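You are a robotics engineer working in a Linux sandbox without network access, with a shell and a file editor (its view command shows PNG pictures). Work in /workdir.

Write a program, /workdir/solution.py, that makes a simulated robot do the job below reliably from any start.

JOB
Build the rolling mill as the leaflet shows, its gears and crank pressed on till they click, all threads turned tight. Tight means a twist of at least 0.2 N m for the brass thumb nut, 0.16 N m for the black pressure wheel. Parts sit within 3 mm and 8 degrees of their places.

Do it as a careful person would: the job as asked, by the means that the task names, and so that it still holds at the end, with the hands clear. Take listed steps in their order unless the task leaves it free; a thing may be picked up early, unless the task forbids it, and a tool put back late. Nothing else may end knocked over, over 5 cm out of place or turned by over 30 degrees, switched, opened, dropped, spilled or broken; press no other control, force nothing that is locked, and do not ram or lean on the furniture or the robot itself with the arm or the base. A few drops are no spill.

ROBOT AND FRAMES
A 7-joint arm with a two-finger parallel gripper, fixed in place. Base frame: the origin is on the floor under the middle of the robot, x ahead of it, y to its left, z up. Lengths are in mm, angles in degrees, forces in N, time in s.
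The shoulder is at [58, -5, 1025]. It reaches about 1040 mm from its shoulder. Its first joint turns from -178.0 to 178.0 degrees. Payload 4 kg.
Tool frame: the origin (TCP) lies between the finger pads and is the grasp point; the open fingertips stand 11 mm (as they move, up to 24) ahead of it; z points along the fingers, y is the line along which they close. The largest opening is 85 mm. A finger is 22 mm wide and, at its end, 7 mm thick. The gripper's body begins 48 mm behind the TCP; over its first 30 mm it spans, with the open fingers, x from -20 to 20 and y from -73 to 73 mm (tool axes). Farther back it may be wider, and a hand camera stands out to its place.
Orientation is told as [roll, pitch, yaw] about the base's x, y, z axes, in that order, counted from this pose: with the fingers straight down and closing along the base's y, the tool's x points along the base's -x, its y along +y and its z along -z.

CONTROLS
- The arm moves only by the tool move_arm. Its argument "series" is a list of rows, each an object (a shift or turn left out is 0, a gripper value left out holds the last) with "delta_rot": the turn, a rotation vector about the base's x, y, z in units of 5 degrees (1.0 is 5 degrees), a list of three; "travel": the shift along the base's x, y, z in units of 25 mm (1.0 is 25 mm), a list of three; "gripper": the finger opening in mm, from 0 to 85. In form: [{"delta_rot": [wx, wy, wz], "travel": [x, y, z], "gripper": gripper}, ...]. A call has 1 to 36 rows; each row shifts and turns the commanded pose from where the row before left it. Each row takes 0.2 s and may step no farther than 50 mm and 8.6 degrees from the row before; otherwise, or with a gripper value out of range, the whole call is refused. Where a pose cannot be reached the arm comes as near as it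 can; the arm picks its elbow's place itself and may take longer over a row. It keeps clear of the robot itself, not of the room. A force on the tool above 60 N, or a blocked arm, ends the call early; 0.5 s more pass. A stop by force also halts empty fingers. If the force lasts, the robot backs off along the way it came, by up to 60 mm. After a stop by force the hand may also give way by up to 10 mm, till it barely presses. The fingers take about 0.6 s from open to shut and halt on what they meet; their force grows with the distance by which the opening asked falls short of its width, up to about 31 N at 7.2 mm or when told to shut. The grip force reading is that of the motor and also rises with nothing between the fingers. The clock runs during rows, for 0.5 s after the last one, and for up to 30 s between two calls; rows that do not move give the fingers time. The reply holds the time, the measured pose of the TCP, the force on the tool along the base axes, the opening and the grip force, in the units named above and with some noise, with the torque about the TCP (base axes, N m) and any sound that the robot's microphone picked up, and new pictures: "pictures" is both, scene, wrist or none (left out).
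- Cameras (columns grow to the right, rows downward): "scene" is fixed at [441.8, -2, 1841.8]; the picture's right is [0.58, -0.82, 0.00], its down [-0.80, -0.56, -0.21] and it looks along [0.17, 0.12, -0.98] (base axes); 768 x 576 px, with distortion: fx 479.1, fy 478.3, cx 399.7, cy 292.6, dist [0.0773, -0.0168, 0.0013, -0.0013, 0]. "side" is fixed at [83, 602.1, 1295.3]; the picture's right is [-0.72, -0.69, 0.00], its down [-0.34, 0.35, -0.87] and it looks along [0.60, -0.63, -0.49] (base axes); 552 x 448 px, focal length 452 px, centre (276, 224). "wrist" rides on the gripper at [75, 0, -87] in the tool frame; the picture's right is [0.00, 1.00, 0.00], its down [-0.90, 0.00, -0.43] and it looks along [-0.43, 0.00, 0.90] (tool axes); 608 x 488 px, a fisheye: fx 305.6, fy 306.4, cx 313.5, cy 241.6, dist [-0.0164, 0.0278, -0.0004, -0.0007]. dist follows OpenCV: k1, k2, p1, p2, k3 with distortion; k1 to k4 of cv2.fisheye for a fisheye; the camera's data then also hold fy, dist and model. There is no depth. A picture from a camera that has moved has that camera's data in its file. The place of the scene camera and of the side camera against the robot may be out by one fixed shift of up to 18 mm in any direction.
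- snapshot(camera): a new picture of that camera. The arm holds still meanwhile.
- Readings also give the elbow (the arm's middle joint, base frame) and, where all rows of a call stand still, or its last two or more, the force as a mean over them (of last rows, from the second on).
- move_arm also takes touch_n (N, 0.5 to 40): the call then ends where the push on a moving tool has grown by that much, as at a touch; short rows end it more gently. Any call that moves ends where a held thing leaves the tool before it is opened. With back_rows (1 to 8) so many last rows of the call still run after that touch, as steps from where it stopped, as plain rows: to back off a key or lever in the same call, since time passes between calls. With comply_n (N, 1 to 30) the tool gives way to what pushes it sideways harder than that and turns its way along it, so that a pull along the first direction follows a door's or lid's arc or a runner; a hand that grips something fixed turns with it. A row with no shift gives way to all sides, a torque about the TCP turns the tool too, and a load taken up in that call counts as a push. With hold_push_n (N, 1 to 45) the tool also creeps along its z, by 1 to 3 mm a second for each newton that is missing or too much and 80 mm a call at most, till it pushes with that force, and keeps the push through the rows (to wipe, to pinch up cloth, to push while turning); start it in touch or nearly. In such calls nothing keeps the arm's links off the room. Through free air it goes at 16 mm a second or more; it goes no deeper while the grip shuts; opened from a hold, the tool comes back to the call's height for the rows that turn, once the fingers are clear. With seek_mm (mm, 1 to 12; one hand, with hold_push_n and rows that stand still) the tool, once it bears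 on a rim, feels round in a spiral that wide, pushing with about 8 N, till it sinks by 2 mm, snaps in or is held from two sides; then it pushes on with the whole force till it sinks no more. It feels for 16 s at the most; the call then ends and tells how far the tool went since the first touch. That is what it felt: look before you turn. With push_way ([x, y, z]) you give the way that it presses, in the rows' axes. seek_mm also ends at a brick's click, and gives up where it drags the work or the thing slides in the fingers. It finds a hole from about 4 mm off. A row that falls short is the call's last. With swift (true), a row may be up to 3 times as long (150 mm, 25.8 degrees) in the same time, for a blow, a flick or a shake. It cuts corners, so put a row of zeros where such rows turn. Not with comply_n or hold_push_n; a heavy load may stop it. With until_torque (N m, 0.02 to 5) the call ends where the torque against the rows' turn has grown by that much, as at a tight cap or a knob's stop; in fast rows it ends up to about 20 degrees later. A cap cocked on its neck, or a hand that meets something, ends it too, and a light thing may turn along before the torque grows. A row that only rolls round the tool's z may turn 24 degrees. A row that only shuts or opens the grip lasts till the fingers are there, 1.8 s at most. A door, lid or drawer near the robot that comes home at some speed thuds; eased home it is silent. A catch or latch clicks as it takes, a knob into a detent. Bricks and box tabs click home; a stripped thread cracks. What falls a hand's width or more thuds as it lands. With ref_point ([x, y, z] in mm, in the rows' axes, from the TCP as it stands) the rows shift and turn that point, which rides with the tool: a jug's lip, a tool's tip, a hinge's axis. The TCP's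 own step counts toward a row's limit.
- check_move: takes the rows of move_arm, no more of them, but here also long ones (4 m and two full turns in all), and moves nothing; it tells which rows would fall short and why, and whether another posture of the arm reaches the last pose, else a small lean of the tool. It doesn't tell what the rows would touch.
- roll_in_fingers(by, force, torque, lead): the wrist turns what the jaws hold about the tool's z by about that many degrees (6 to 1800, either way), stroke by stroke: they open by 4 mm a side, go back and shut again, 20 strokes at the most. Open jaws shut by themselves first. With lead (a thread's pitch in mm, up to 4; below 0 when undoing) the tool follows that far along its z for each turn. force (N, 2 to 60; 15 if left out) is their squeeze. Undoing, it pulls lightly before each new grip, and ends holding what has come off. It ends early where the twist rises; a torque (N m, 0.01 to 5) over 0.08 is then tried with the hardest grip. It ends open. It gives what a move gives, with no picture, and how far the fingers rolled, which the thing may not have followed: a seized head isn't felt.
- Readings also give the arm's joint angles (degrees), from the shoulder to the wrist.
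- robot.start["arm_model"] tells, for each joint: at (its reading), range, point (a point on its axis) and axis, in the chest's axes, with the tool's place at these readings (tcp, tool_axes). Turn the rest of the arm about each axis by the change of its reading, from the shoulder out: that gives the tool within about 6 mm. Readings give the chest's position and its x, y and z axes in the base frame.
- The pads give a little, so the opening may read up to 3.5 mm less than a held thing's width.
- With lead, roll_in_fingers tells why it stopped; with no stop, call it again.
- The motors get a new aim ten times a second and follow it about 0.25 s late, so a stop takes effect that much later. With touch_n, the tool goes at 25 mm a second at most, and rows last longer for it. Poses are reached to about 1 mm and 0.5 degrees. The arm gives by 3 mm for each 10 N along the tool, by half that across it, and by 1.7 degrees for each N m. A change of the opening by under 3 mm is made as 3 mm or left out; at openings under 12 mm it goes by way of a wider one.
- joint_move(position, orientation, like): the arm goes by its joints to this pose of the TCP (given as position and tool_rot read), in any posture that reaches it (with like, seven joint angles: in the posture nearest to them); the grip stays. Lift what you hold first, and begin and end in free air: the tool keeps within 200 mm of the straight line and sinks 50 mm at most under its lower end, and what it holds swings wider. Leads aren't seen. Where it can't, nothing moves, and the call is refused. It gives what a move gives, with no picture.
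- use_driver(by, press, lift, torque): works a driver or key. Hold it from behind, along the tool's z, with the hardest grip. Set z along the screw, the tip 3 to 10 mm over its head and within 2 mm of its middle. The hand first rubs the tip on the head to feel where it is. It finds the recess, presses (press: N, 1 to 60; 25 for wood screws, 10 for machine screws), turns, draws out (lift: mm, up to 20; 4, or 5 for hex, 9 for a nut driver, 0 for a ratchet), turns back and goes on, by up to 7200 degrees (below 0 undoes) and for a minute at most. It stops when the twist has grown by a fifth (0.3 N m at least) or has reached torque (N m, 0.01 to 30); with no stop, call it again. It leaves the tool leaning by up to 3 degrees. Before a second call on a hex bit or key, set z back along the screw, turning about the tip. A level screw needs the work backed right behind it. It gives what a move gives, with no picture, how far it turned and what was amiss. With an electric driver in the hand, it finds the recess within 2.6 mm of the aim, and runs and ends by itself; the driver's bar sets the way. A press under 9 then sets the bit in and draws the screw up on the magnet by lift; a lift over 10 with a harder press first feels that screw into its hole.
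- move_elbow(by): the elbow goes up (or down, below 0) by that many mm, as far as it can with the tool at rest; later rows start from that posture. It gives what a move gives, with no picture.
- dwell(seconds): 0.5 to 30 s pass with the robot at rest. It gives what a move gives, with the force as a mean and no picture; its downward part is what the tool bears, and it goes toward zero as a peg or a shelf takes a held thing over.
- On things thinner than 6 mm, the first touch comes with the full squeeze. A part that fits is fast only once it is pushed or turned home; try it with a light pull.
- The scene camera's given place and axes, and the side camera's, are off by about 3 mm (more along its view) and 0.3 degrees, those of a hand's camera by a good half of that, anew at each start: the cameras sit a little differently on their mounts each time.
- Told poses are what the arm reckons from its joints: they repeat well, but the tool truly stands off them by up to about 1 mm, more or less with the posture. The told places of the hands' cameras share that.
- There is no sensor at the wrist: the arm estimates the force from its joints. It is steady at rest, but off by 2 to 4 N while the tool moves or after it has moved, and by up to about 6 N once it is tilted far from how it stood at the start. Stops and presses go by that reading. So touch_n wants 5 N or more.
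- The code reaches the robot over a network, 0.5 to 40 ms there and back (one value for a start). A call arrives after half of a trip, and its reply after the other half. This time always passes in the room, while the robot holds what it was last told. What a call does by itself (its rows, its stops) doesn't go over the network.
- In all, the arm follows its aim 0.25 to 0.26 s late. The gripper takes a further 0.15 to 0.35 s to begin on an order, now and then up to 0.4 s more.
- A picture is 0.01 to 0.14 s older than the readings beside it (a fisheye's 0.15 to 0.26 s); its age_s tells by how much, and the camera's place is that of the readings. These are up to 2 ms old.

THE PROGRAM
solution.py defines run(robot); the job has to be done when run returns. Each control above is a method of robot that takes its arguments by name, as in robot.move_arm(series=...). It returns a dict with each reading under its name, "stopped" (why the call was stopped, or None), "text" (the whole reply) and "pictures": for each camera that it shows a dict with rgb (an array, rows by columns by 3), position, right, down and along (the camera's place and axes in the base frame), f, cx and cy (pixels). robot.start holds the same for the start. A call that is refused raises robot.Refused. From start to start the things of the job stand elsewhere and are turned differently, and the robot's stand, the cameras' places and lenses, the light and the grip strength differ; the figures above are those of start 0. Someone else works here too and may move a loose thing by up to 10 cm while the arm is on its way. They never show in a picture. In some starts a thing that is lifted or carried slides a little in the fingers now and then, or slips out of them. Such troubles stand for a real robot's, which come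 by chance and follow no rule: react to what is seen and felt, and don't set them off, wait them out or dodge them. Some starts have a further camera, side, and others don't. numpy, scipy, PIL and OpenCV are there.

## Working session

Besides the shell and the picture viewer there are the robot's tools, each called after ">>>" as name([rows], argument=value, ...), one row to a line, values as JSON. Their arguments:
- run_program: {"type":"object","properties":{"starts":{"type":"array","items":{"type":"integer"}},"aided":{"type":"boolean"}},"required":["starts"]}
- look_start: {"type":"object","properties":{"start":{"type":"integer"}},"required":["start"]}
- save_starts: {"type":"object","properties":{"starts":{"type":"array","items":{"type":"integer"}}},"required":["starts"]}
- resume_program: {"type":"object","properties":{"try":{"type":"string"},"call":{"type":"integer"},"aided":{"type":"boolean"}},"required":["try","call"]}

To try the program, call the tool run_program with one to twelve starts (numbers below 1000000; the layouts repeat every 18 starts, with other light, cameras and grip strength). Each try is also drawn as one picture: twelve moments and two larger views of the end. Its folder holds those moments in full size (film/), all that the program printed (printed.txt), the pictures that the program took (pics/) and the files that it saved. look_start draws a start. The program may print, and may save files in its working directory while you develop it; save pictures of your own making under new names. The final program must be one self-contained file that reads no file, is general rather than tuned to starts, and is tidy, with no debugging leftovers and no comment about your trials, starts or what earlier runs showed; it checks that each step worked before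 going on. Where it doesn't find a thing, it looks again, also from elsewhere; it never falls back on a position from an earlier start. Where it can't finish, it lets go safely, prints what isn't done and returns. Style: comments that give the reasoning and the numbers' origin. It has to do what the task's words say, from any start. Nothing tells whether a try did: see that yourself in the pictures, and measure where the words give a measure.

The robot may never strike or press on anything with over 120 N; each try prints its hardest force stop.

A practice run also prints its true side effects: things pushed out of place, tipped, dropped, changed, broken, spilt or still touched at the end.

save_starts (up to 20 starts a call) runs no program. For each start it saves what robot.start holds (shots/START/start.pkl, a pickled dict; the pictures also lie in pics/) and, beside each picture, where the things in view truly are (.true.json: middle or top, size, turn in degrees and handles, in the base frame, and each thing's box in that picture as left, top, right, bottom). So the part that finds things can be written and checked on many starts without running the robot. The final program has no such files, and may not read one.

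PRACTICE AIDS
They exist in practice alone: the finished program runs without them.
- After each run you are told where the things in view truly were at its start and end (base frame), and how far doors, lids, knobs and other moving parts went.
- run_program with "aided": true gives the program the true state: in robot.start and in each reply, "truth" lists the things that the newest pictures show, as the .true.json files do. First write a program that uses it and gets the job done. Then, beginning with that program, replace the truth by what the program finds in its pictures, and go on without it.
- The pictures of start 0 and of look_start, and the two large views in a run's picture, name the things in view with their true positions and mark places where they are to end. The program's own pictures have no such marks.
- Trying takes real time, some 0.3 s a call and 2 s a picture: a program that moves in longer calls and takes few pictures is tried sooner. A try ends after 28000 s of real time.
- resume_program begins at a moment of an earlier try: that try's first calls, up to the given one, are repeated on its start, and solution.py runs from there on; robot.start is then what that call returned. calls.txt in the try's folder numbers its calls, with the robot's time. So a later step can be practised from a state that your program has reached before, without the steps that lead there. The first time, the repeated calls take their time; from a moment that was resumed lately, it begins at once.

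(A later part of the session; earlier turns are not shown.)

```bash
cd /workdir; cat src/70_builder.py
```

```text
# ---------------------------------------------------------------- the work

LEVEL_FIT = [4, 4, 0, 0, 0, 6]      # a thing on the table can only shift and turn in its plane
WIDE = (7, 5, 4, 3, 2, 1.5, 1.5)    # search widths in pixels for a pose that may be 3 mm out
CARRY = 25          # mm a row with a part in the hand, so that one that slips is not flung
# Places (mill axes) whose pictures together cover the table from two sides.
SURVEY = [(-210, 70), (-210, -110), (0, -130), (190, -110), (370, -110), (370, 120), (190, 100), (0, 100)]


class Builder:
    def __init__(self, robot):
        self.robot, self.arm = robot, Arm(robot)
        self.bench = self.planner = None
        self.held = self.width = self.in_hand = self.first_sight = None
        self.way_out = 30 * Z
        self.last_seen = None       # where to begin looking for a missing part
        self.given_up = []          # the kinds that the last search did not turn up

    # ---- looking

    def spot_mill(self, picture):
        """The frame's rough pose in the scene camera's picture, and how well it matches."""
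        view = View(picture)
        _, red, yellow = tint(2 * np.log(view.image)).transpose(2, 0, 1)
        green = cv2.morphologyEx(((red < -0.18) & (yellow > 0.03)).astype(np.uint8), cv2.MORPH_CLOSE, np.ones((3, 3)))
        _, _, stats, centres = cv2.connectedComponentsWithStats(green)
        found = []
        for k in np.argsort(-stats[1:, cv2.CC_STAT_AREA])[:3] + 1:
            # The search begins at a usual table's height, 750 mm, and the fit corrects it.
            foot = view.on_level(centres[k], 800) - 50 * Z
            poses = search(view, FRAME, [shift(foot) @ turn(Z, yaw) for yaw in range(0, 180, 10)], 70, view.open_pixels)
            found += [fit_pose([view], FRAME, pose, [10, 10, 10, 0, 0, 5]) for pose in poses[:4]]
        pose, score = max(found, key=lambda entry: entry[1], default=(np.eye(4), 0))
        # The frame looks the same from both sides; its front is the side that the robot stands on.
        return pose @ turn(Z, 180 * (apply(inv(pose), self.arm.shoulder)[1] > 0)), score

    def get_bearings(self):
        """Finds the frame, how the camera sits on the hand, the table and all the parts."""
        arm = self.arm
        mill, score = self.spot_mill(self.robot.start["pictures"]["scene"])
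        print('scene', mill[:3, 3], score)
        toward = unit((arm.shoulder - mill[:3, 3]) * [1, 1, 0])
        arm.unwind(mill[:3, 3] + 110 * toward + 340 * Z)
        views = [arm.look(arm.stance(mill[:3, 3] + 60 * toward + 300 * Z))]
        poses = search(views[0], FRAME, [shift(0, 0, z) @ mill for z in range(-40, 41, 10)], 30, views[0].open_pixels)
        mill, score = max((fit_pose(views, FRAME, pose, [10, 10, 10, 0, 0, 3], reaches=WIDE) for pose in poses[:3]),
                          key=lambda entry: entry[1])
        print('wrist', mill[:3, 3], score)
        for spin in (100, 0, -100):
            pose = arm.stance(mill[:3, 3] + 190 * Z, 0, spin) @ shift(-20, 0, 0)
            views.append(arm.look(*arm.sweep(arm.aim, pose)))
        self.bench = bench = Bench(mill)
        self.planner = Planner(arm, bench)
        self.last_seen = mill[:3, 3]
        views += [self.look_at(apply(mill, [x, y, 0]), 340) for x, y in SURVEY]
        self.calibrate(views, 10)
        bench.map_table(views)
        bench.take_stock(views)
        bench.find_block(views)
        bench.stands = [(t.kind.stand, t.pose) for t in bench.things if t.kind.stand]
        # Pictures from above cannot tell a higher table from a camera that sits lower on the hand.
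        rise = shift(0, 0, self.feel_table() - bench.level)
        bench.mill, arm.mount = rise @ bench.mill, inv(rise) @ arm.mount
        for thing in bench.things:
            thing.pose = rise @ thing.pose
        bench.stands = [(shape, rise @ pose) for shape, pose in bench.stands]
        self.calibrate(views, 0)
        print('mill', bench.mill[:3, 3], 'rise', rise[2, 3], 'missing', [k.name for k in bench.missing()]) #DEV
        self.find_missing(views)

    def calibrate(self, views, height_spread):
        """Fits the frame's pose and the camera's place on the hand to views from many sides."""
        mill, mount = self.bench.mill, self.arm.mount
        terms = [(view, visible_edges(view, FRAME, mill),
                  lambda x, tool=view.tool: inv(tool @ nudge(mount, x[6:])) @ nudge(mill, x[:6])) for view in views]
        x, score = fit_edges(terms, [10, 10, height_spread, 0, 0, 3, 3, 3, 3, 0.3, 0.3, 0.3], WIDE)
        print('mount', x, score)
        self.bench.mill, self.arm.mount = nudge(mill, x[:6]), nudge(mount, x[6:])
        for view in views:
            view.pose = view.tool @ self.arm.mount

    def feel_table(self):
        """The table's height, from a light touch of the shut fingertips on bare wood."""
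        arm, bench = self.arm, self.bench
        spots = self.planner.spots(Thing(NUT, bench.mill))
        poses = [(arm.stance(spot + tip_reach(0) * Z), cost) for spot, cost in spots]
        for pose, _ in sorted(poses, key=lambda entry: entry[1] + arm.strain(entry[0]))[:3]:
            arm.go(*self.way_to(shift(0, 0, 50) @ pose), grip=0, rest=2)
            if arm.move(shift(0, 0, 7) @ pose, touch_n=8) is None:
                arm.move(shift(0, 0, -8) @ pose, touch_n=6, pace=2)
            level = arm.place[2] - tip_reach(0)
            arm.go(shift(0, 0, 60) @ pose)
            if abs(level - bench.level) < 5:
                return level
        return bench.level

    def look_at(self, point, distance):
        """A picture of a point from as steeply above it as the arm can reach."""
        arm = self.arm
        for lean in range(5, 75, 5):
            pose = arm.stance(point, lean) @ shift(-arm.mount[:3, 3] - distance * unit([-0.1, 0, 1]))
            pose[2, 3] = max(pose[2, 3], self.bench.level + 215)
            if arm.strain(pose) < 1.5:
                break
        return arm.look(*self.way_to(arm.within_reach(pose)), grip=85)

    def look_closely(self, thing, wanted, opening=85, orientations=()):
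        """A near picture that shows much of a thing; wanted rates the direction from it to the camera."""
        arm, middle = self.arm, thing.middle
        stances = [arm.stance(middle, lean, spin) for lean in range(0, 80, 12) for spin in (0, -90, 90)]
        options = []
        for k, stance in enumerate([at(pose, middle) for pose in orientations] + stances):
            for x, y, distance in itertools.product((0, -0.2, -0.45), (0, -0.6, 0.6), (140, 180, 240)):
                pose = stance @ shift(-arm.mount[:3, 3] - distance * unit([x, y, 1]))
                merit = wanted(-stance[:3, :3] @ unit([x, y, 1])) + 0.3 * (k < len(orientations))
                options.append((merit - distance / 300 - 0.2 * abs(y) - 0.15 * arm.strain(pose)
                                - norm(turn_between(stances[0], pose)) / 1000, pose))
        points = apply(thing.pose, thing.shape.core[:60])
        nearby = [(shape, pose) for shape, pose in self.bench.solids(thing)
                  if norm(pose[:3, 3] - middle) < shape.radius + 90]
        choice = -np.inf, None
        for merit, pose in sorted(options, key=lambda option: -option[0]):
            if merit <= choice[0]:
                break
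            if self.headroom(pose) > 45 and self.clearance(pose, 12) > 11:
                eye = apply(pose, arm.mount[:3, 3])
                hidden = np.any([shape.hides(apply(inv(place), points), apply(inv(place), eye))
                                 for shape, place in nearby + [(hand_shape(opening, 3.0), pose)]], 0)
                choice = best([choice, (merit - 2 * hidden.mean(), pose)])
        if choice[1] is None:
            return self.look_at(middle, 300)
        return arm.look(*self.way_to(choice[1]), grip=opening)

    def look_round(self, thing, count):
        """Takes near pictures of a thing, each from a new side, and yields those taken so far."""
        views = []
        for _ in range(count):
            sides = [unit(view.eye - thing.middle) for view in views] or [Z]
            views.append(self.look_closely(thing, lambda way: min(45, *(angle_between(way, s) for s in sides)) / 30))
            yield views

    def examine(self, kind, point):
        """Looks whether a missing part lies at a point, and how."""
        *_, views = self.look_round(Thing(PATCH, shift(point)), 3)
        score, thing = self.bench.make_out(views, kind, point)
        print('EXAMINE', kind.name, [v.n for v in views], point.tolist(), round(score, 2), apply(inv(self.bench.mill), thing.middle)); tr(self, thing) #DEV
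        if score > 1.05:
            thing.examined = True
            self.bench.things.append(thing)

    def find_missing(self, views=()):
        """Follows up what the given views show of the missing parts, then looks round where one
        was seen last, then all over the table."""
        bench, views, tried = self.bench, list(views), []
        x, y, _ = apply(inv(bench.mill), self.last_seen)
        stops = [(x - 70, y), (x + 70, y), (x, y - 90), (x, y + 90)] + SURVEY
        while True:
            for kind, point in bench.leads(views) if len(views) > 1 else ():
                if kind in bench.missing() and all(k is not kind or norm(p - point) > 30 for k, p in tried):
                    tried.append((kind, point))
                    self.examine(kind, point)
            if not bench.missing() or not stops:
                break
            x, y = stops.pop(0)
            views = views[-2:] + [self.look_at(apply(bench.mill, [np.clip(x, -280, 380), np.clip(y, -140, 130), 0]), 300)]
            bench.audit(views[-1])
        self.given_up = bench.missing()

    # ---- moving

    def bodies(self, pose):
        """What moves with the tool. Empty fingers may be opening or shutting on the way."""
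        other = (self.held.shape, pose @ self.in_hand) if self.held else (hand_shape(85), pose)
        return [(hand_shape(self.arm.opening), pose), other]

    def clearance(self, pose, enough):
        return min(self.planner.room(shape, place, self.held, enough=enough) for shape, place in self.bodies(pose))

    def headroom(self, pose):
        return min(apply(place, shape.points)[:, 2].min() for shape, place in self.bodies(pose)) - self.bench.level

    def way_to(self, pose):
        """Poses up, across and down to a pose. A part is carried no higher than it takes to clear
        the tallest loose one, 45 mm, and the mill, so that it would not fall far."""
        arm = self.arm
        steps, heights = [arm.aim] + arm.sweep(arm.aim, pose), []
        for step in steps:
            low = 55 - self.headroom(step)
            rises = (low if self.held else max(low, 0)) + np.arange(0, 200, 15)
            needed = self.clearance(shift(0, 0, rises[-1]) @ step, 14) - 0.5
            heights.append(step[2, 3] + next(r for r in rises if self.clearance(shift(0, 0, r) @ step, 14) > needed))
        heights = ndimage.maximum_filter1d(heights, 3)
        return [arm.within_reach(at(step, [*step[:2, 3], z])) for step, z in zip(steps, heights)] + [pose]

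    # ---- taking and putting down

    def lose(self, thing, point):
        self.last_seen = np.array(point)
        self.bench.things = [t for t in self.bench.things if t is not thing]

    def pick(self, thing, grip, pose):
        """Takes the thing, whose pose is given in the turn that suits the grip."""
        arm, bench = self.arm, self.bench
        tool = pose @ grip.pose
        opening, _ = self.planner.opening(tool, grip.width, thing)
        # Seen from straight above, its place does not depend on its exact height.
        view = self.look_closely(thing, lambda way: 2 * way[2], opening, [tool])
        guesses = [pose] + search(view, thing.shape, [nudge(pose, [0] * 5 + [yaw]) for yaw in range(-6, 7, 3)],
                                  7, view.open_pixels)[:2]
        seen, edges = max((fit_pose([view], thing.shape, guess, LEVEL_FIT, bench.solids(thing), WIDE[1:])
                           for guess in guesses), key=lambda entry: entry[1])
        if thing.kind.yaws(pose, 90)[-1] == 0:
            seen = at(pose, seen[:3, 3])
        thing.pose, tool = seen, seen @ grip.pose
        print('seen', view.n, seen[:3, 3] - pose[:3, 3], turn_between(pose, seen)[2:], round(edges, 2), bench.presence(view, thing)); tr(self, thing) #DEV
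        gone = bench.audit(view)
        if edges < 0.5 * thing.kind.sharpness and not thing.examined:
            gone.append(thing)
        if gone:
            self.lose(gone[-1], gone[-1].middle)
            raise Trouble(f"the {gone[-1].kind.name} is not where it was")
        top = apply(seen, thing.shape.points)[:, 2].max()
        near = shift(0, 0, top + 6 - apply(tool, hand_shape(opening).corners)[:, 2].min()) @ tool
        arm.go(*self.way_to(near), grip=opening, rest=2)
        if arm.feel(tool) < 3:
            in_hand = inv(arm.pose) @ seen
            view = arm.look(grip=0)
            if abs(arm.opening - grip.width) < 2.5 or grip.rough and not arm.empty():
                # Shutting centres the part between the pads.
                self.in_hand = shift(0, -apply(in_hand, grip.pose[:3, 3])[1], 0) @ in_hand
                self.held, self.width, thing.examined = thing, arm.opening, False
                self.first_sight = view
                dump_hand(self, view, 'grip') #DEV
                return arm.go(arm.within_reach(shift(0, 0, 30) @ arm.aim), pace=15)
        self.lose(thing, thing.middle)
        raise Trouble(f"the fingers missed the {thing.kind.name}")

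    def let_go(self, pose, way):
        """Opens, draws back and notes the part's pose."""
        arm, thing = self.arm, self.held
        arm.go(grip=self.width + PLAY, rest=2)
        thing.pose, self.held = pose, None
        arm.go(arm.within_reach(shift(40 * way) @ arm.aim), pace=15)

    def set_down(self, pose):
        arm = self.arm
        tool = pose @ inv(self.in_hand)
        arm.go(*self.way_to(shift(0, 0, 20) @ tool), pace=CARRY, rest=2)
        arm.feel(shift(0, 0, -1) @ tool)
        self.let_go(pose, Z)

    def clear_up(self):
        """After a mishap: puts back what is still held, or notes its loss, and gets the hand clear."""
        arm = self.arm
        if self.held and not arm.empty():
            arm.move(shift(self.way_out) @ arm.aim, pace=15)
            if not arm.empty():
                return self.set_down(self.held.pose)
        if self.held:
            self.lose(self.held, arm.place)
            self.held = None
        elif arm.reply["gripper_force"] > 3 and arm.opening > 3:
            arm.move(grip=arm.opening + PLAY, rest=2)
        arm.move(arm.within_reach(shift(0, 0, 40) @ arm.aim), pace=15)

    # ---- putting in

    def aim_at(self, target, back):
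        """Brings the part to just before its place in the mill (mill axes), sights the two
        together, and returns the tool's pose that puts it there."""
        arm, bench = self.arm, self.bench
        hover = bench.mill @ shift(back + 6 * unit(back)) @ target @ inv(self.in_hand)
        view = arm.look(*self.way_to(hover) if norm(hover[:3, 3] - arm.place) > norm(back) + 12 else [hover], pace=CARRY)
        mill, score = fit_pose([view], FRAME, bench.mill, [1, 1, 0, 0, 0, 0],
                               bench.solids(self.held)[1:] + [(self.held.shape, view.tool @ self.in_hand)])
        print('frame', (inv(bench.mill) @ mill)[:3, 3], round(score, 2)) #DEV
        if back[2] and score > 0.4 and norm((mill - bench.mill)[:3, 3]) < 1.5:
            bench.mill = between(bench.mill, mill, 0.4)
        dump_hand(self, view, 'hover') #DEV
        return bench.mill @ target @ inv(self.in_hand)

    def put_in(self, target):
        """Slides the held part into its place, feeling round for the way in if it meets a rim."""
        arm, kind = self.arm, self.held.kind
        way = self.bench.mill[:3, :3] @ unit(APPROACH[kind])
        pressed = not APPROACH[kind][2]
        arm.sounds.clear()
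        # Push fits take up to 24 N.
        for seek, push in ((3, 24), (5, 32)):
            tool = self.aim_at(target, APPROACH[kind])
            self.way_out = way * norm(APPROACH[kind])
            arm.go(shift(self.way_out) @ tool, rest=2)
            for _ in range(3):
                short = arm.feel(shift(way * ((tool - arm.aim)[:3, 3] @ way - 0.5)) @ arm.aim) - 0.5
                print('   short', round(short, 1)); tr(self, self.held, 1) #DEV
                if arm.empty():
                    raise Trouble(f"the {kind.name} left the fingers")
                if short < 2.5 and not pressed:
                    return
                arm.move(rest=4, hold_push_n=push if pressed else 8, seek_mm=seek, push_way=(-way).tolist())
                left = (arm.place - tool[:3, 3]) @ way
                print('   left', round(left, 1), inv(self.bench.mill)[:3, :3] @ (arm.place - tool[:3, 3])) #DEV
                if {"snap", "click"} & set(arm.sounds) if pressed else left < 1:
                    return
                if not 0 < left < short - 2:
                    break
        raise Trouble(f"the {kind.name} does not go in")

    def check(self, thing):
        """Makes sure that a part sits where it was put. From aslant, a wrong height shows as a shift."""
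        bench = self.bench
        for views in self.look_round(thing, 3):
            pose, edges = fit_pose(views, thing.shape, thing.pose, [2, 2, 0, 0, 0, 4], bench.solids(thing))
            shares = [bench.presence(view, thing) for view in views]
            print('CHECK', thing.kind.name, views[-1].n, shares, inv(bench.mill)[:3, :3] @ (pose - thing.pose)[:3, 3], round(thing.kind.turned(pose, thing.pose), 1), round(edges, 2)); tr(self, thing) #DEV
            if (np.mean([share for share in shares if share is not None] or [0]) > 0.6
                    and edges > 0.4 * thing.kind.sharpness
                    and norm((pose - thing.pose)[:3, 3]) < 2.5 and thing.kind.turned(pose, thing.pose) < 7):
                return
        self.lose(thing, thing.middle)
        raise Trouble(f"the {thing.kind.name} does not sit right")

    def tighten(self, thing, seat):
        """Screws home a part that stands on its thread. One that binds early is backed off once."""
        arm = self.arm
        travel, height, torque = THREADS[thing.kind]
        tool = arm.stance(apply(self.bench.mill @ seat, [0, 0, travel + height]))
        arm.go(*self.way_to(shift(0, 0, 20) @ tool), grip=38, rest=2)
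        sunk, stopped = 0, "" if arm.feel(tool) < 3 else "in the way"
        arm.sounds.clear()
        for second_try in (False, True):
            while not stopped and sunk < travel + 2 * PITCH:
                # The fingers creep up from stroke to stroke.
                arm.move(at(arm.aim, tool[:3, 3] - min(sunk, travel) * Z), touch_n=10)
                rolled, stopped = arm.roll(900, lead=PITCH, torque=torque)
                sunk += PITCH * rolled / 360
            tight = "torque" in stopped and sunk > travel - 2 and "crack" not in arm.sounds
            if tight or second_try or "twist" not in stopped:
                break
            arm.roll(-min(900, 360 * sunk / PITCH + 90), lead=-PITCH, force=40)
            arm.move(grip=38, rest=2)
            sunk, stopped = max(0, sunk - 2.5 * PITCH), ""
        print('   turns', sunk / PITCH, stopped) #DEV
        arm.move(grip=38)
        arm.rise_and_untwist(tool[2, 3] + 45)
        if not tight:
            self.lose(thing, thing.middle)
            raise Trouble(f"the {thing.kind.name} did not come tight")
        thing.pose = self.bench.mill @ seat

    def build_in(self, thing, to, seat):
        """Takes the held part to the pose where it is let go in the mill, and makes it fast."""
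        arm, bench, kind = self.arm, self.bench, thing.kind
        target = inv(bench.mill) @ to
        try:
            self.put_in(target)
        except Trouble:
            # A part that slips out right over its place may well have dropped into it.
            if not arm.empty() or not APPROACH[kind][2] or norm((arm.pose @ self.in_hand - to)[:2, 3]) > 10:
                raise
        self.let_go(bench.mill @ (target if kind in THREADS else seat), bench.mill[:3, :3] @ unit(APPROACH[kind]))
        thing.loose = False
        self.check(thing)
        if kind in THREADS:
            self.tighten(thing, seat)
            self.check(thing)

    def hemmed_in(self, thing):
        """Whether the mill, as built by the time of a part's step, would keep the hand from it."""
        bench = self.bench
        step = max(k for k, (kind, _) in enumerate(STEPS) if kind is thing.kind)
        later = copy.copy(bench)
        later.things = [thing] + [Thing(kind, bench.mill @ seat) for kind, seat in STEPS[:step]]
        return Planner(self.arm, later).route(thing, bench.mill @ release_pose(*STEPS[step])).grip is None

    def make_room(self):
        for thing in list(self.bench.things):
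            if thing.kind in PARTS and norm(thing.middle - self.bench.mill[:3, 3]) < 140 and self.hemmed_in(thing):
                leg = self.planner.route(thing, None)
                print('MAKE ROOM', thing.kind.name, leg.cost)
                try:
                    if leg.grip:
                        self.pick(thing, leg.grip, leg.pose)
                        self.set_down(leg.to)
                except Trouble as trouble:
                    print('TROUBLE', trouble)
                    self.clear_up()

    def mount(self, kind, seat):
        """One step of the leaflet, tried anew after each mishap."""
        bench, shunned = self.bench, []
        for _ in range(14):
            save_ck(self, kind.name) #DEV
            self.way_out = 30 * Z
            try:
                if bench.missing() != self.given_up or not bench.loose(kind):
                    self.find_missing()
                if not bench.loose(kind):
                    break
                goal = bench.mill @ release_pose(kind, seat)
                legs = [self.planner.route(thing, goal, shunned) for thing in bench.loose(kind)]
                if all(leg.grip is None for leg in legs):
                    legs = [self.planner.fish_out(thing) for thing in bench.loose(kind)]
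                cost, thing, grip, pose, to, last = min(legs, key=lambda leg: leg.cost)
                if grip is None:
                    break
                print('ROUTE', kind.name, round(cost, 1), last, 'w', grip.width, grip.pose[:3, 3], grip.pose[:3, 2], 'gripcost %.2f' % grip.cost) #DEV
                shunned.append(grip)
                self.pick(thing, grip, pose)
                if last:
                    return self.build_in(thing, to, seat)
                self.set_down(to)
                shunned.pop()
                if grip.rough:
                    self.lose(thing, thing.middle)
            except Trouble as trouble:
                print('TROUBLE', trouble) #DEV
                self.clear_up()
        raise Trouble(f"the {kind.name} could not be brought to its place")


def run(robot):
    builder = Builder(robot)
    builder.get_bearings()
    for kind, seat in STEPS:
        builder.mount(kind, seat)
```

```bash
cd /workdir/dev; cat dv.py log.py ck.py ed.py sm.sh lg.sh build.sh; ls
```

```text
import pickle,glob
from sol import *
from PIL import Image, ImageDraw
from scipy.spatial import cKDTree
np.set_printoptions(precision=2, suppress=True, linewidth=170)
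CAMT=np.eye(4);CAMT[:3,:3]=np.array([[0,1,0],unit([-.9031,0,-.4296]),unit([-.4296,0,.9031])]).T;CAMT[:3,3]=[75,0,-87]
def sheet(ims,cols,name='a',labels=None):
    h=max(i.shape[0] for i in ims);w=max(i.shape[1] for i in ims)
    W=Image.new('RGB',(w*cols,h*((len(ims)+cols-1)//cols)));D=ImageDraw.Draw(W)
    for k,i in enumerate(ims):
        W.paste(Image.fromarray(i),(w*(k%cols),h*(k//cols)))
        if labels: D.text((w*(k%cols)+3,h*(k//cols)+3),str(labels[k]),fill=(255,255,0),font_size=16,stroke_width=1,stroke_fill=(0,0,0))
    W.save(f'/workdir/pics/{name}.png')
def oldviews(d):
    out={}
    for k,p in pickle.load(open(f'/workdir/runs/{d}/views.pkl','rb')).items():
        v=View(p)
        if v.fisheye: v.tool=v.told@inv(CAMT); v.opening=p['tool'][2] if 'tool' in p else 85.
        out[k]=v
    return out
def zoom(v,tgt,size,n=500,items=(),hand=True):
    d=np.asarray(tgt,float)-v.eye; L=norm(d); d/=L
    r=np.cross(d,Z)
    if norm(r)<0.2: r=-v.pose[:3,0]; r=r-d*(r@d)
    r=unit(r); dn=np.cross(d,r); g=(np.arange(n)-(n-1)/2)*size/n
    m=v.project(tgt+g[None,:,None]*r+g[:,None,None]*dn).astype(np.float32)
    im=cv2.remap(v.rgb,m,None,cv2.INTER_CUBIC)
    im=(255*np.clip(im*(235/np.percentile(im,99.5))/255,0,1)**0.7).astype(np.uint8)
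    for k,(sh,po) in enumerate(items):
        q=apply(po,visible_edges(v,sh,po,[o for j,o in enumerate(items) if j!=k])[:,:3])-v.eye
        for p in np.c_[q@r,q@dn]/(q@d)[:,None]*L*n/size+(n-1)/2:
            cv2.circle(im,tuple(int(round(c*16)) for c in p),14,[(255,0,0),(0,0,255),(255,0,255),(0,255,255)][k%4],-1,cv2.LINE_AA,4)
    return im
def fit_dims(views,build,dims,poses,spread,fixed=(),mount=None,iters=(3,2,1.5,1.5),hand=True,others=()):
    """views: list of (view, instance index). fits dims + poses (+ camera mount)"""
    dims=dict(dims);names=[k for k in dims if k not in fixed];free=np.flatnonzero(spread);poses=list(poses)
    N=len(names)+len(free)*len(poses)+(6 if mount is not None else 0)
    for reach in iters:
        sh=build(**dims);per=[build(**{**dims,k:dims[k]+.02}) for k in names];J=[];r=[];w=[]
        for v,i in views:
            if mount is not None: v.pose=v.told@nudge(np.eye(4),mount)
            po=poses[i];rows=visible_edges(v,sh,po,others);L=inv(v.pose)@po
            if len(rows)<8: continue
            px,nn=edge_pixels(v,rows,L);m,ww=nearest_edges(v,px,nn,reach);j=np.zeros((len(m),N));eye=apply(inv(po),v.eye)
            for k,s in enumerate(per):
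                R2=np.vstack([s.edges]+[e for q in s.solids for e in q.outline(eye,s.step)])
                idx=cKDTree(R2*[1,1,1,5,5,5]).query(rows*[1,1,1,5,5,5])[1];d=R2[idx,:3]-rows[:,:3];d-=rows[:,3:]*(d*rows[:,3:]).sum(1)[:,None]
                d[norm(d)>.07]=0
                j[:,k]=((v.lens(apply(L,rows[:,:3]+d))-px)*nn).sum(1)/.02
            for k,f in enumerate(free):
                j[:,len(names)+i*len(free)+k]=((v.lens(apply(inv(v.pose)@nudge(po,np.eye(6)[f]*.01),rows[:,:3]))-px)*nn).sum(1)/.01
            if mount is not None:
                for f in range(6): j[:,N-6+f]=((v.lens(apply(inv(v.told@nudge(np.eye(4),mount+np.eye(6)[f]*.01))@po,rows[:,:3]))-px)*nn).sum(1)/.01
            J.append(j);r.append(m);w.append(ww)
        J=np.vstack(J);r=np.hstack(r);w=np.hstack(w);s=np.zeros(N)
        for _ in range(6):
            W=w/(1+((r-J@s)/(.35*reach))**2);H=J.T@(W[:,None]*J)+np.eye(N)*.5;s=np.linalg.solve(H,J.T@(W*r))
        for k,nm in enumerate(names): dims[nm]+=s[k]
        for i in range(len(poses)):
            x=np.zeros(6);x[free]=s[len(names)+i*len(free):][:len(free)];poses[i]=nudge(poses[i],x)
        if mount is not None: mount=mount+s[-6:]
    sd=np.sqrt(np.diag(inv(H)))
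    print(', '.join(f'{k}={dims[k]:.2f}'+(f'(±{sd[i]:.1f})' if sd[i]>.15 else '') for i,k in enumerate(names)),'| score %.2f'%np.mean(w*(np.abs(r-J@s)<1)),'rms %.2f'%np.sqrt(np.average((r-J@s)**2,weights=W)))
    for p in poses: print('  pose',p[:3,3],'yaw %.2f'%heading(p[:3,0]),p[:3,2])
    if mount is not None: print('  mount',mount)
    return dims,poses,mount
def rundir(r,s=None): return sorted(glob.glob(f'/workdir/runs/{r:03d}_start{"*" if s is None else s}')+glob.glob(f'/workdir/runs/{r:03d}_start{"*" if s is None else s}_*'))[0]
def view(d,n,mount=None):
    import os
    p,tool,op=pickle.load(open(f'{d}/v/{n}.pkl','rb'));p['rgb']=cv2.imdecode(p['rgb'],1);v=View(p,tool,op);v.n=n
    if mount is None and os.path.exists(f'{d}/mount.npy'): mount=np.load(f'{d}/mount.npy')
    if mount is not None and v.fisheye: v.pose=v.told@mount if '/01[01]_'.replace('[01]',d.split('/0')[-1][1]) in d and d.split('/0')[-1][:2] in ('10','11') else v.tool@mount
    return v
def defaults(f):
    import inspect
    return {k:float(p.default) for k,p in inspect.signature(f).parameters.items()}
def sdir(s): return rundir(10 if s<6 else 11,s)
def ortho(B,vs,sc=1.25,lab=True):
    g=np.stack(np.meshgrid(np.arange(-400,600,sc),np.arange(380,-280,-sc),8),-1)[:,:,0];P=apply(B.mill,g);out=np.zeros(g.shape,np.uint8);best=np.full(g.shape[:2],1e9)
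    for v in vs:
        px=v.project(P).astype(np.float32);ok=cv2.remap((v.open_pixels&~v.cover(FRAME,B.mill)).astype(np.uint8),px,None,0)>0
        d=np.where(ok,norm(P-v.eye),1e9);m=d<best;best[m]=d[m];out[m]=cv2.remap(v.rgb,px,None,1)[m]
    f=lambda p:((apply(inv(B.mill),p)[...,:2]-[-400,380])*[1,-1]/sc).astype(int)
    for t in B.things:
        for q in f(apply(t.pose,t.shape.points[::3])): cv2.circle(out,tuple(q.tolist()),0,(0,255,255))
        cv2.putText(out,t.kind.name[:5],tuple((f(t.middle)+[-15,-16]).tolist()),0,.38,(255,255,255),1,16)
    lo,hi=B.area.lo,B.area.hi;cv2.polylines(out,[f(apply(B.mill,[[lo[0],lo[1],0],[hi[0],lo[1],0],[hi[0],hi[1],0],[lo[0],hi[1],0]]))],1,(255,0,0));cv2.polylines(out,[f(apply(B.leaflet,[[-210,0,0],[210,0,0]]))],0,(255,0,0),2)
    return out
KINDS={k.name:k for k in PARTS+(BLOCK,)}
def layout(s):
    m,lo,hi,lf,th=pickle.load(open(f'/workdir/dev/layout{s}.pkl','rb'));B=Bench(m);B.area.lo,B.area.hi,B.leaflet=lo,hi,lf;B.things=[Thing(KINDS[n],p) for n,p in th];return B
def sviews(s): d=sdir(s);return [view(d,n) for n in range(3,len(glob.glob(d+'/v/*'))+1)]
class FakeRobot:
    def __init__(s,n=0): s.start=pickle.load(open(f'/workdir/shots/{n}/start.pkl','rb'))
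def ckbench(d,n):
    c=pickle.load(open(f'{d}/ck{n}.pkl','rb'));B=Bench(c['mill']);B.area.lo,B.area.hi,B.leaflet,B.wood=c['lo'],c['hi'],c['leaflet'],c['wood']
    B.stands=[(POCKET if k else CRADLE,p) for k,p in c['stands']]
    for name,pose,loose in c['things']: B.things.append(Thing(KINDS[name],pose));B.things[-1].loose=loose
    return B
PAL=np.array([[0,160,0],[255,0,0],[0,0,0],[150,200,255],[255,255,0],[255,130,0],[255,255,255],[120,100,80],[160,0,160]],np.uint8)
import re
def examines(d):
    """(kind, views, point, bench) for each EXAMINE in a log"""
    out=[];ck=None;L=open(d+'/log.txt').read().split('\n')
    first=int([l for l in L if l.startswith('== ck')][0].split()[2])
    for l in L:
        if l.startswith('== ck'): ck=int(l.split()[2])
        m=re.match(r'EXAMINE (.*?) (\[.*?\]) (\[.*?\]) ',l)
        if m:
            B=ckbench(d,ck or first);k=KINDS[m[1]];p=np.array(eval(m[3]))
            B.things=[t for t in B.things if not(t.kind is k and norm(t.middle-p)<25)]
            out.append((k,eval(m[2]),p,B))
    return out
_TN = {'lower bearing': 'bronze', 'upper bearing': 'bronze', 'spacer': 'spacer', 'long roller': 'long', 'short roller': 'short', 'steel table': 'feed', 'top plate': 'bridge', 'thumb nut': 'nut', 'pressure wheel': 'pressure', 'centre gear': 'silver', 'crank': 'crank'}
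def hands(d):
    H={h['n']:h for h in (pickle.load(open(f,'rb')) for f in glob.glob(d+'/h*.pkl'))}
    for n in sorted(H):
        h=H[n]
        if h['tag']=='grip': continue
        k=KINDS[h['kind']];a,b=view(d,h['first']),view(d,n);I=H[h['first']]['in_hand'];e=[]
        for hh,v in ((H[h['first']],a),(h,b)):
            m=apply(v.tool@I,k.shape.middle);T=[t for t in hh['truth'] if _TN.get(k.name,k.name) in t['name'] and norm(m-t['centre'])<20]
            e.append((inv(v.tool)[:3,:3]@(T[0]['centre']-m),wrap(T[0]['tilt']-angle_between(Z,(v.tool@I)[:3,2]),180)) if T else None)
        yield k,a,b,I,e

# ======== dev logging ========
import pickle, time, sys, builtins, traceback, os
np.set_printoptions(precision=2, suppress=True, linewidth=170)
cv2.setNumThreads(1)
_LOG = open('log.txt', 'w', buffering=1)
def log(*a): builtins.print(*a, file=_LOG)
print = log
_STD = ('t','position','tool_rot','wrist_force','torque','opening','gripper_force','joint angles','elbow','chest position','chest axes',"joints allow a turn about the tool's z of",'mean force')
class Logged:
    def __init__(s, r): s.r = r; s.start = r.start; s.Refused = r.Refused; s.n = 0; s.t0 = time.time()
    def __getattr__(s, name):
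        f = getattr(s.r, name)
        def g(**k):
            r = f(**k); s.n += 1
            a = {x: (len(y) if x == 'series' else np.round(y, 2).tolist() if not isinstance(y, (str,bool)) else y) for x, y in k.items()}
            if 'series' in k and 'gripper' in k['series'][0]: a['g'] = round(k['series'][0]['gripper'], 1)
            a = ' '.join(f'{x}={y}' for x, y in a.items()).replace('series=', 'n').replace('pictures=wrist','pic')
            if 'position' in r:
                ex = ' | '.join(l for l in r['text'].split('\n') if l.split(':')[0] not in _STD)
                log(f"  #{s.n+s.n0} t{r['t']:.0f} {name[:4]} {a} p{r['position']} F{np.round(r.get('mean force', r['wrist_force']),1).tolist()} T{r['torque']} o{r['opening']} g{r['gripper_force']} j{np.round(r['joint angles']).astype(int)[2:].tolist()}".replace(', ', ' '), ex)
            elif name != 'snapshot': log(f'  #{s.n} {name}', r['text'][:300])
            return r
        return g
os.makedirs('v', exist_ok=True)
_VN = [0]
_vinit = View.__init__
def _vi(self, picture, tool=None, opening=None):
    _vinit(self, picture, tool, opening); _VN[0] += 1; self.n = _VN[0]
    p = dict(picture); p['rgb'] = cv2.imencode('.png', self.rgb)[1]
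    pickle.dump((p, tool, opening), open(f'v/{self.n}.pkl', 'wb')); log(f'  view {self.n}')
View.__init__ = _vi

# ======== dev checkpoints ========
def save_ck(b, name):
    B = b.bench; n = b.robot.n + b.robot.n0
    pickle.dump(dict(mount=b.arm.mount, mill=B.mill, lo=B.area.lo, hi=B.area.hi, leaflet=B.leaflet, wood=B.wood, stands=[(s is POCKET, p) for s, p in B.stands],
        things=[(t.kind.name, t.pose, t.loose) for t in B.things], aim=b.arm.aim, last_seen=b.last_seen), open(f'ck{n}.pkl', 'wb'))
    np.save('mount.npy', b.arm.mount); log(f'== ck {n} {name} real {time.time()-b.robot.t0:.0f}s cpu {time.process_time():.0f}s')
def load_ck(b, d, n):
    import glob
    c = pickle.load(open(glob.glob(f'/workdir/runs/{d:03d}_*/ck{n}.pkl')[0] if isinstance(d, int) else f'/workdir/runs/{d}/ck{n}.pkl', 'rb')); K = {k.name: k for k in PARTS + (BLOCK,)}
    b.arm.mount = c['mount']; B = b.bench = Bench(c['mill']); b.planner = Planner(b.arm, B); b.robot.n0 = n
    B.area.lo, B.area.hi, B.leaflet, B.wood = c['lo'], c['hi'], c['leaflet'], c['wood']
    B.stands = [(POCKET if k else CRADLE, p) for k, p in c['stands']]
    for name, pose, loose in c['things']:
        B.things.append(Thing(K[name], pose)); B.things[-1].loose = loose
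    b.last_seen = c.get('last_seen'); np.save('mount.npy', b.arm.mount); b.arm.aim = c['aim']
Logged.n0 = 0
_TN = {'lower bearing': 'bronze', 'upper bearing': 'bronze', 'spacer': 'spacer', 'long roller': 'long', 'short roller': 'short', 'steel table': 'feed', 'top plate': 'bridge', 'thumb nut': 'nut', 'pressure wheel': 'pressure', 'centre gear': 'silver', 'crank': 'crank'}
def tr(b, thing, held=0):
    T = [t for t in b.arm.reply.get('truth') or [] if _TN.get(thing.kind.name, thing.kind.name) in t['name']]
    if not T: return
    pose = b.arm.pose @ b.in_hand if held else thing.pose; m = apply(pose, thing.shape.middle)
    t = min(T, key=lambda t: norm(m - t['centre'])); d = t['centre'] - m
    if norm(d) < 40: log('   TRUE-est', 'tool' if held else 'mill', inv(b.arm.pose if held else b.bench.mill)[:3, :3] @ d, 'yaw', round(wrap(t['yaw'] - heading(pose[:3, 0]), 90)), 'tilt', t['tilt'], 'est tilt', round(angle_between(Z, pose[:3, 2])))
RESUME = None
def run(robot):
    robot = Logged(robot); b = Builder(robot)
    try:
        if RESUME: load_ck(b, *RESUME)
        else: b.get_bearings(); save_ck(b, "start"); b.make_room()
        for kind, seat in STEPS:
            if not any(t.kind is kind and not t.loose and norm((b.bench.mill @ seat - t.pose)[:3, 3]) < 10 for t in b.bench.things): b.mount(kind, seat)
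        save_ck(b, 'end'); log('ALL DONE')
    except Exception as e:
        log('FAILED', traceback.format_exc()); builtins.print('FAILED', repr(e))
def dump_hand(b, view, tag):
    T = [t for t in b.arm.reply.get('truth') or []]
    pickle.dump(dict(n=view.n, tag=tag, kind=b.held.kind.name, in_hand=b.in_hand, truth=T, first=b.first_sight.n), open(f'h{view.n}.pkl', 'wb'))
    log('hand', tag, view.n); tr(b, b.held, 1)
def sub(f,a,b,n=1):
    import glob
    f=glob.glob(f'/workdir/src/{f}*')[0]
    s=open(f).read(); assert s.count(a)>=1,(f,a); assert n==0 or s.count(a)==1,('ambiguous',a); open(f,'w').write(s.replace(a,b))
def cut(f,a,b,new):
    """replace from a up to (not including) b"""
    import glob
    f=glob.glob(f'/workdir/src/{f}*')[0]
    s=open(f).read(); i=s.index(a); j=len(s) if b is None else s.index(b,i); open(f,'w').write(s[:i]+new+s[j:])
#!/bin/bash
for d in /workdir/runs/$1*; do echo "== $(basename $d) $(grep -o ' g[0-9][0-9]\.[0-9]' $d/log.txt | sed -n 8p) $(grep 'ck.*end' $d/log.txt | cut -c4-) snaps $(grep -c snap $d/log.txt) $(grep '  turns' $d/log.txt | awk '{printf "%.1f ",$2}')"; grep -E "TROUBLE|thud|ROOM|EXAMINE|FAILED|Error|crack|SLID" $d/log.txt | sed 's/.*heard/heard/; s/\[[0-9., -]*\] \[[0-9., -]*\]//' | cut -c1-${2:-130}; done
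#!/bin/bash
cat /workdir/runs/$1*/log.txt | grep -v "way h" | sed 's/the force on the tool changed.*/TOUCH/; s/ T\[[^]]*\]//; s/; the commanded pose is now the measured one//' | cut -c1-${2:-260}
#!/bin/bash
# build.sh [extra files]: src -> dev/sol.py ; solution.py = src + extras
cd /workdir; cat src/*.py > dev/sol.py; cat src/*.py > solution.py
for f in "$@"; do cat dev/$f >> solution.py; done
base.py
build.sh
ck.py
dims.py
dv.py
e1.py
e2.py
e3.py
e4.py
e5.py
e6.py
e7.py
e8.py
ed.py
layout0.pkl
layout1.pkl
layout10.pkl
layout11.pkl
layout12.pkl
layout13.pkl
layout14.pkl
layout15.pkl
layout16.pkl
layout17.pkl
layout2.pkl
layout3.pkl
layout4.pkl
layout5.pkl
layout6.pkl
layout7.pkl
layout8.pkl
layout9.pkl
lg.sh
log.py
m.py
q.py
sm.sh
sol.py
t.py
t2.py
te.py
tp.py
vw.py
```

```bash
cd /workdir/dev; ./sm.sh 020 | cut -c1-170 | head -120
```

```text
== 020_start1  g35.5 ck 298 end real 2150s cpu 97s snaps 3 5.9 6.0 2.9 2.9 
== 020_start16  g34.2 ck 315 end real 2268s cpu 90s snaps 3 6.2 6.1 2.9 2.9 
EXAMINE pressure wheel  1.41 [267.7   38.39  19.43]
TROUBLE the thumb nut is not where it was
EXAMINE thumb nut  1.82 [210.48  51.34   8.  ]
TROUBLE the pressure wheel is not where it was
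EXAMINE pressure wheel  1.47 [248.55  27.98  19.43]
TROUBLE the pressure wheel is not where it was
EXAMINE pressure wheel  1.41 [290.19   2.11  19.43]
== 020_start2  g37.8 ck 319 end real 2318s cpu 92s snaps 3 6.2 6.0 2.9 2.9 
TROUBLE the fingers missed the pressure wheel
EXAMINE pressure wheel  1.39 [120.92  69.32  19.43]
TROUBLE the pressure wheel is not where it was
EXAMINE pressure wheel  1.48 [163.18 130.48  19.43]
== 020_start27   snaps 0 
EXAMINE pressure wheel  1.42 [354.6  139.42  19.43]
EXAMINE lower bearing  0.21 [-54.3 162.3  14.4]
EXAMINE upper bearing  1.75 [-177.71 -150.1    10.  ]
EXAMINE spacer  1.44 [-77.05 -36.17  17.5 ]
EXAMINE long roller  1.48 [-216.95   -4.68   22.  ]
EXAMINE short roller  1.56 [-231.8    64.13   23.04]
EXAMINE steel table  1.8 [338.17 -16.36   5.  ]
EXAMINE top plate  1.8 [131.84 110.22  18.  ]
EXAMINE thumb nut  1.77 [-119.43   71.68    8.  ]
EXAMINE pressure wheel  1.48 [354.93 139.29  19.43]
EXAMINE centre gear  1.4 [313.17 252.3   19.35]
EXAMINE black gear  1.44 [ 127.4 -111.3   22.2]
EXAMINE brass gear  1.52 [ 85.14 -84.61  22.2 ]
EXAMINE crank  1.57 [164.36   9.94  22.  ]
== 020_start34   snaps 0 
EXAMINE pressure wheel  1.28 [268.1   38.32  19.43]
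EXAMINE lower bearing  1.62 [-163.73 -145.98   10.  ]
EXAMINE upper bearing  1.66 [ -56.34 -181.59   10.  ]
EXAMINE spacer  1.57 [-47.48 153.39  17.5 ]
EXAMINE long roller  1.67 [-196.91   12.48   22.  ]
EXAMINE short roller  1.3 [-201.     83.74   22.  ]
EXAMINE steel table  1.73 [261.81 -10.08   5.  ]
EXAMINE top plate  1.8 [139.76 112.88  18.  ]
EXAMINE thumb nut  1.18 [125.91  21.71   8.  ]
EXAMINE pressure wheel  1.22 [268.07  38.68  19.43]
EXAMINE centre gear  1.33 [376.76 221.73  19.35]
EXAMINE black gear  1.4 [ 207.08 -108.97   22.2 ]
EXAMINE brass gear  1.4 [ 159.88 -125.99   22.2 ]
EXAMINE crank  1.51 [ 222.33 -184.22   22.  ]
== 020_start4  g25.2 ck 411 end real 2659s cpu 101s snaps 3 7.7 6.0 3.0 3.0 
TROUBLE a move ended early: stopped in row 7: the held thing left the tool; the commanded pose is now the measured one
EXAMINE lower bearing  1.35 [-111.61   86.42    7.5 ]
TROUBLE a move ended early: stopped in row 3: the held thing left the tool; the commanded pose is now the measured one
EXAMINE lower bearing  1.54 [280.43 111.97   7.5 ]
TROUBLE the long roller does not go in
TROUBLE a move ended early: stopped in row 3: the held thing left the tool; the commanded pose is now the measured one
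EXAMINE spacer  1.55 [-229.35 -117.63   17.5 ]
TROUBLE the upper bearing is not where it was
EXAMINE upper bearing  1.51 [ 60.37 -97.54  10.  ]
TROUBLE a move ended early: stopped in row 3: the held thing left the tool; the commanded pose is now the measured one
EXAMINE thumb nut  1.59 [  56.4  -177.31    8.  ]
TROUBLE a move ended early: stopped in row 3: the held thing left the tool; the commanded pose is now the measured one
EXAMINE crank  1.53 [ 234.77 -120.52   22.  ]
TROUBLE a move ended early: out of reach
== 020_start5  g40.1 ck 322 end real 2239s cpu 98s snaps 3 6.0 6.1 3.0 3.0 
MAKE ROOM pressure wheel 8.466802167486522
TROUBLE the pressure wheel is not where it was
EXAMINE pressure wheel  1.39 [ 200.95 -194.48   19.43]
TROUBLE the pressure wheel is not where it was
EXAMINE pressure wheel  1.36 [-142.64 -186.89   15.01]
== 020_start9  g40.7 ck 320 end real 2260s cpu 95s snaps 3 6.0 6.0 2.9 2.9 
EXAMINE pressure wheel  1.39 [354.27 139.35  19.43]
```

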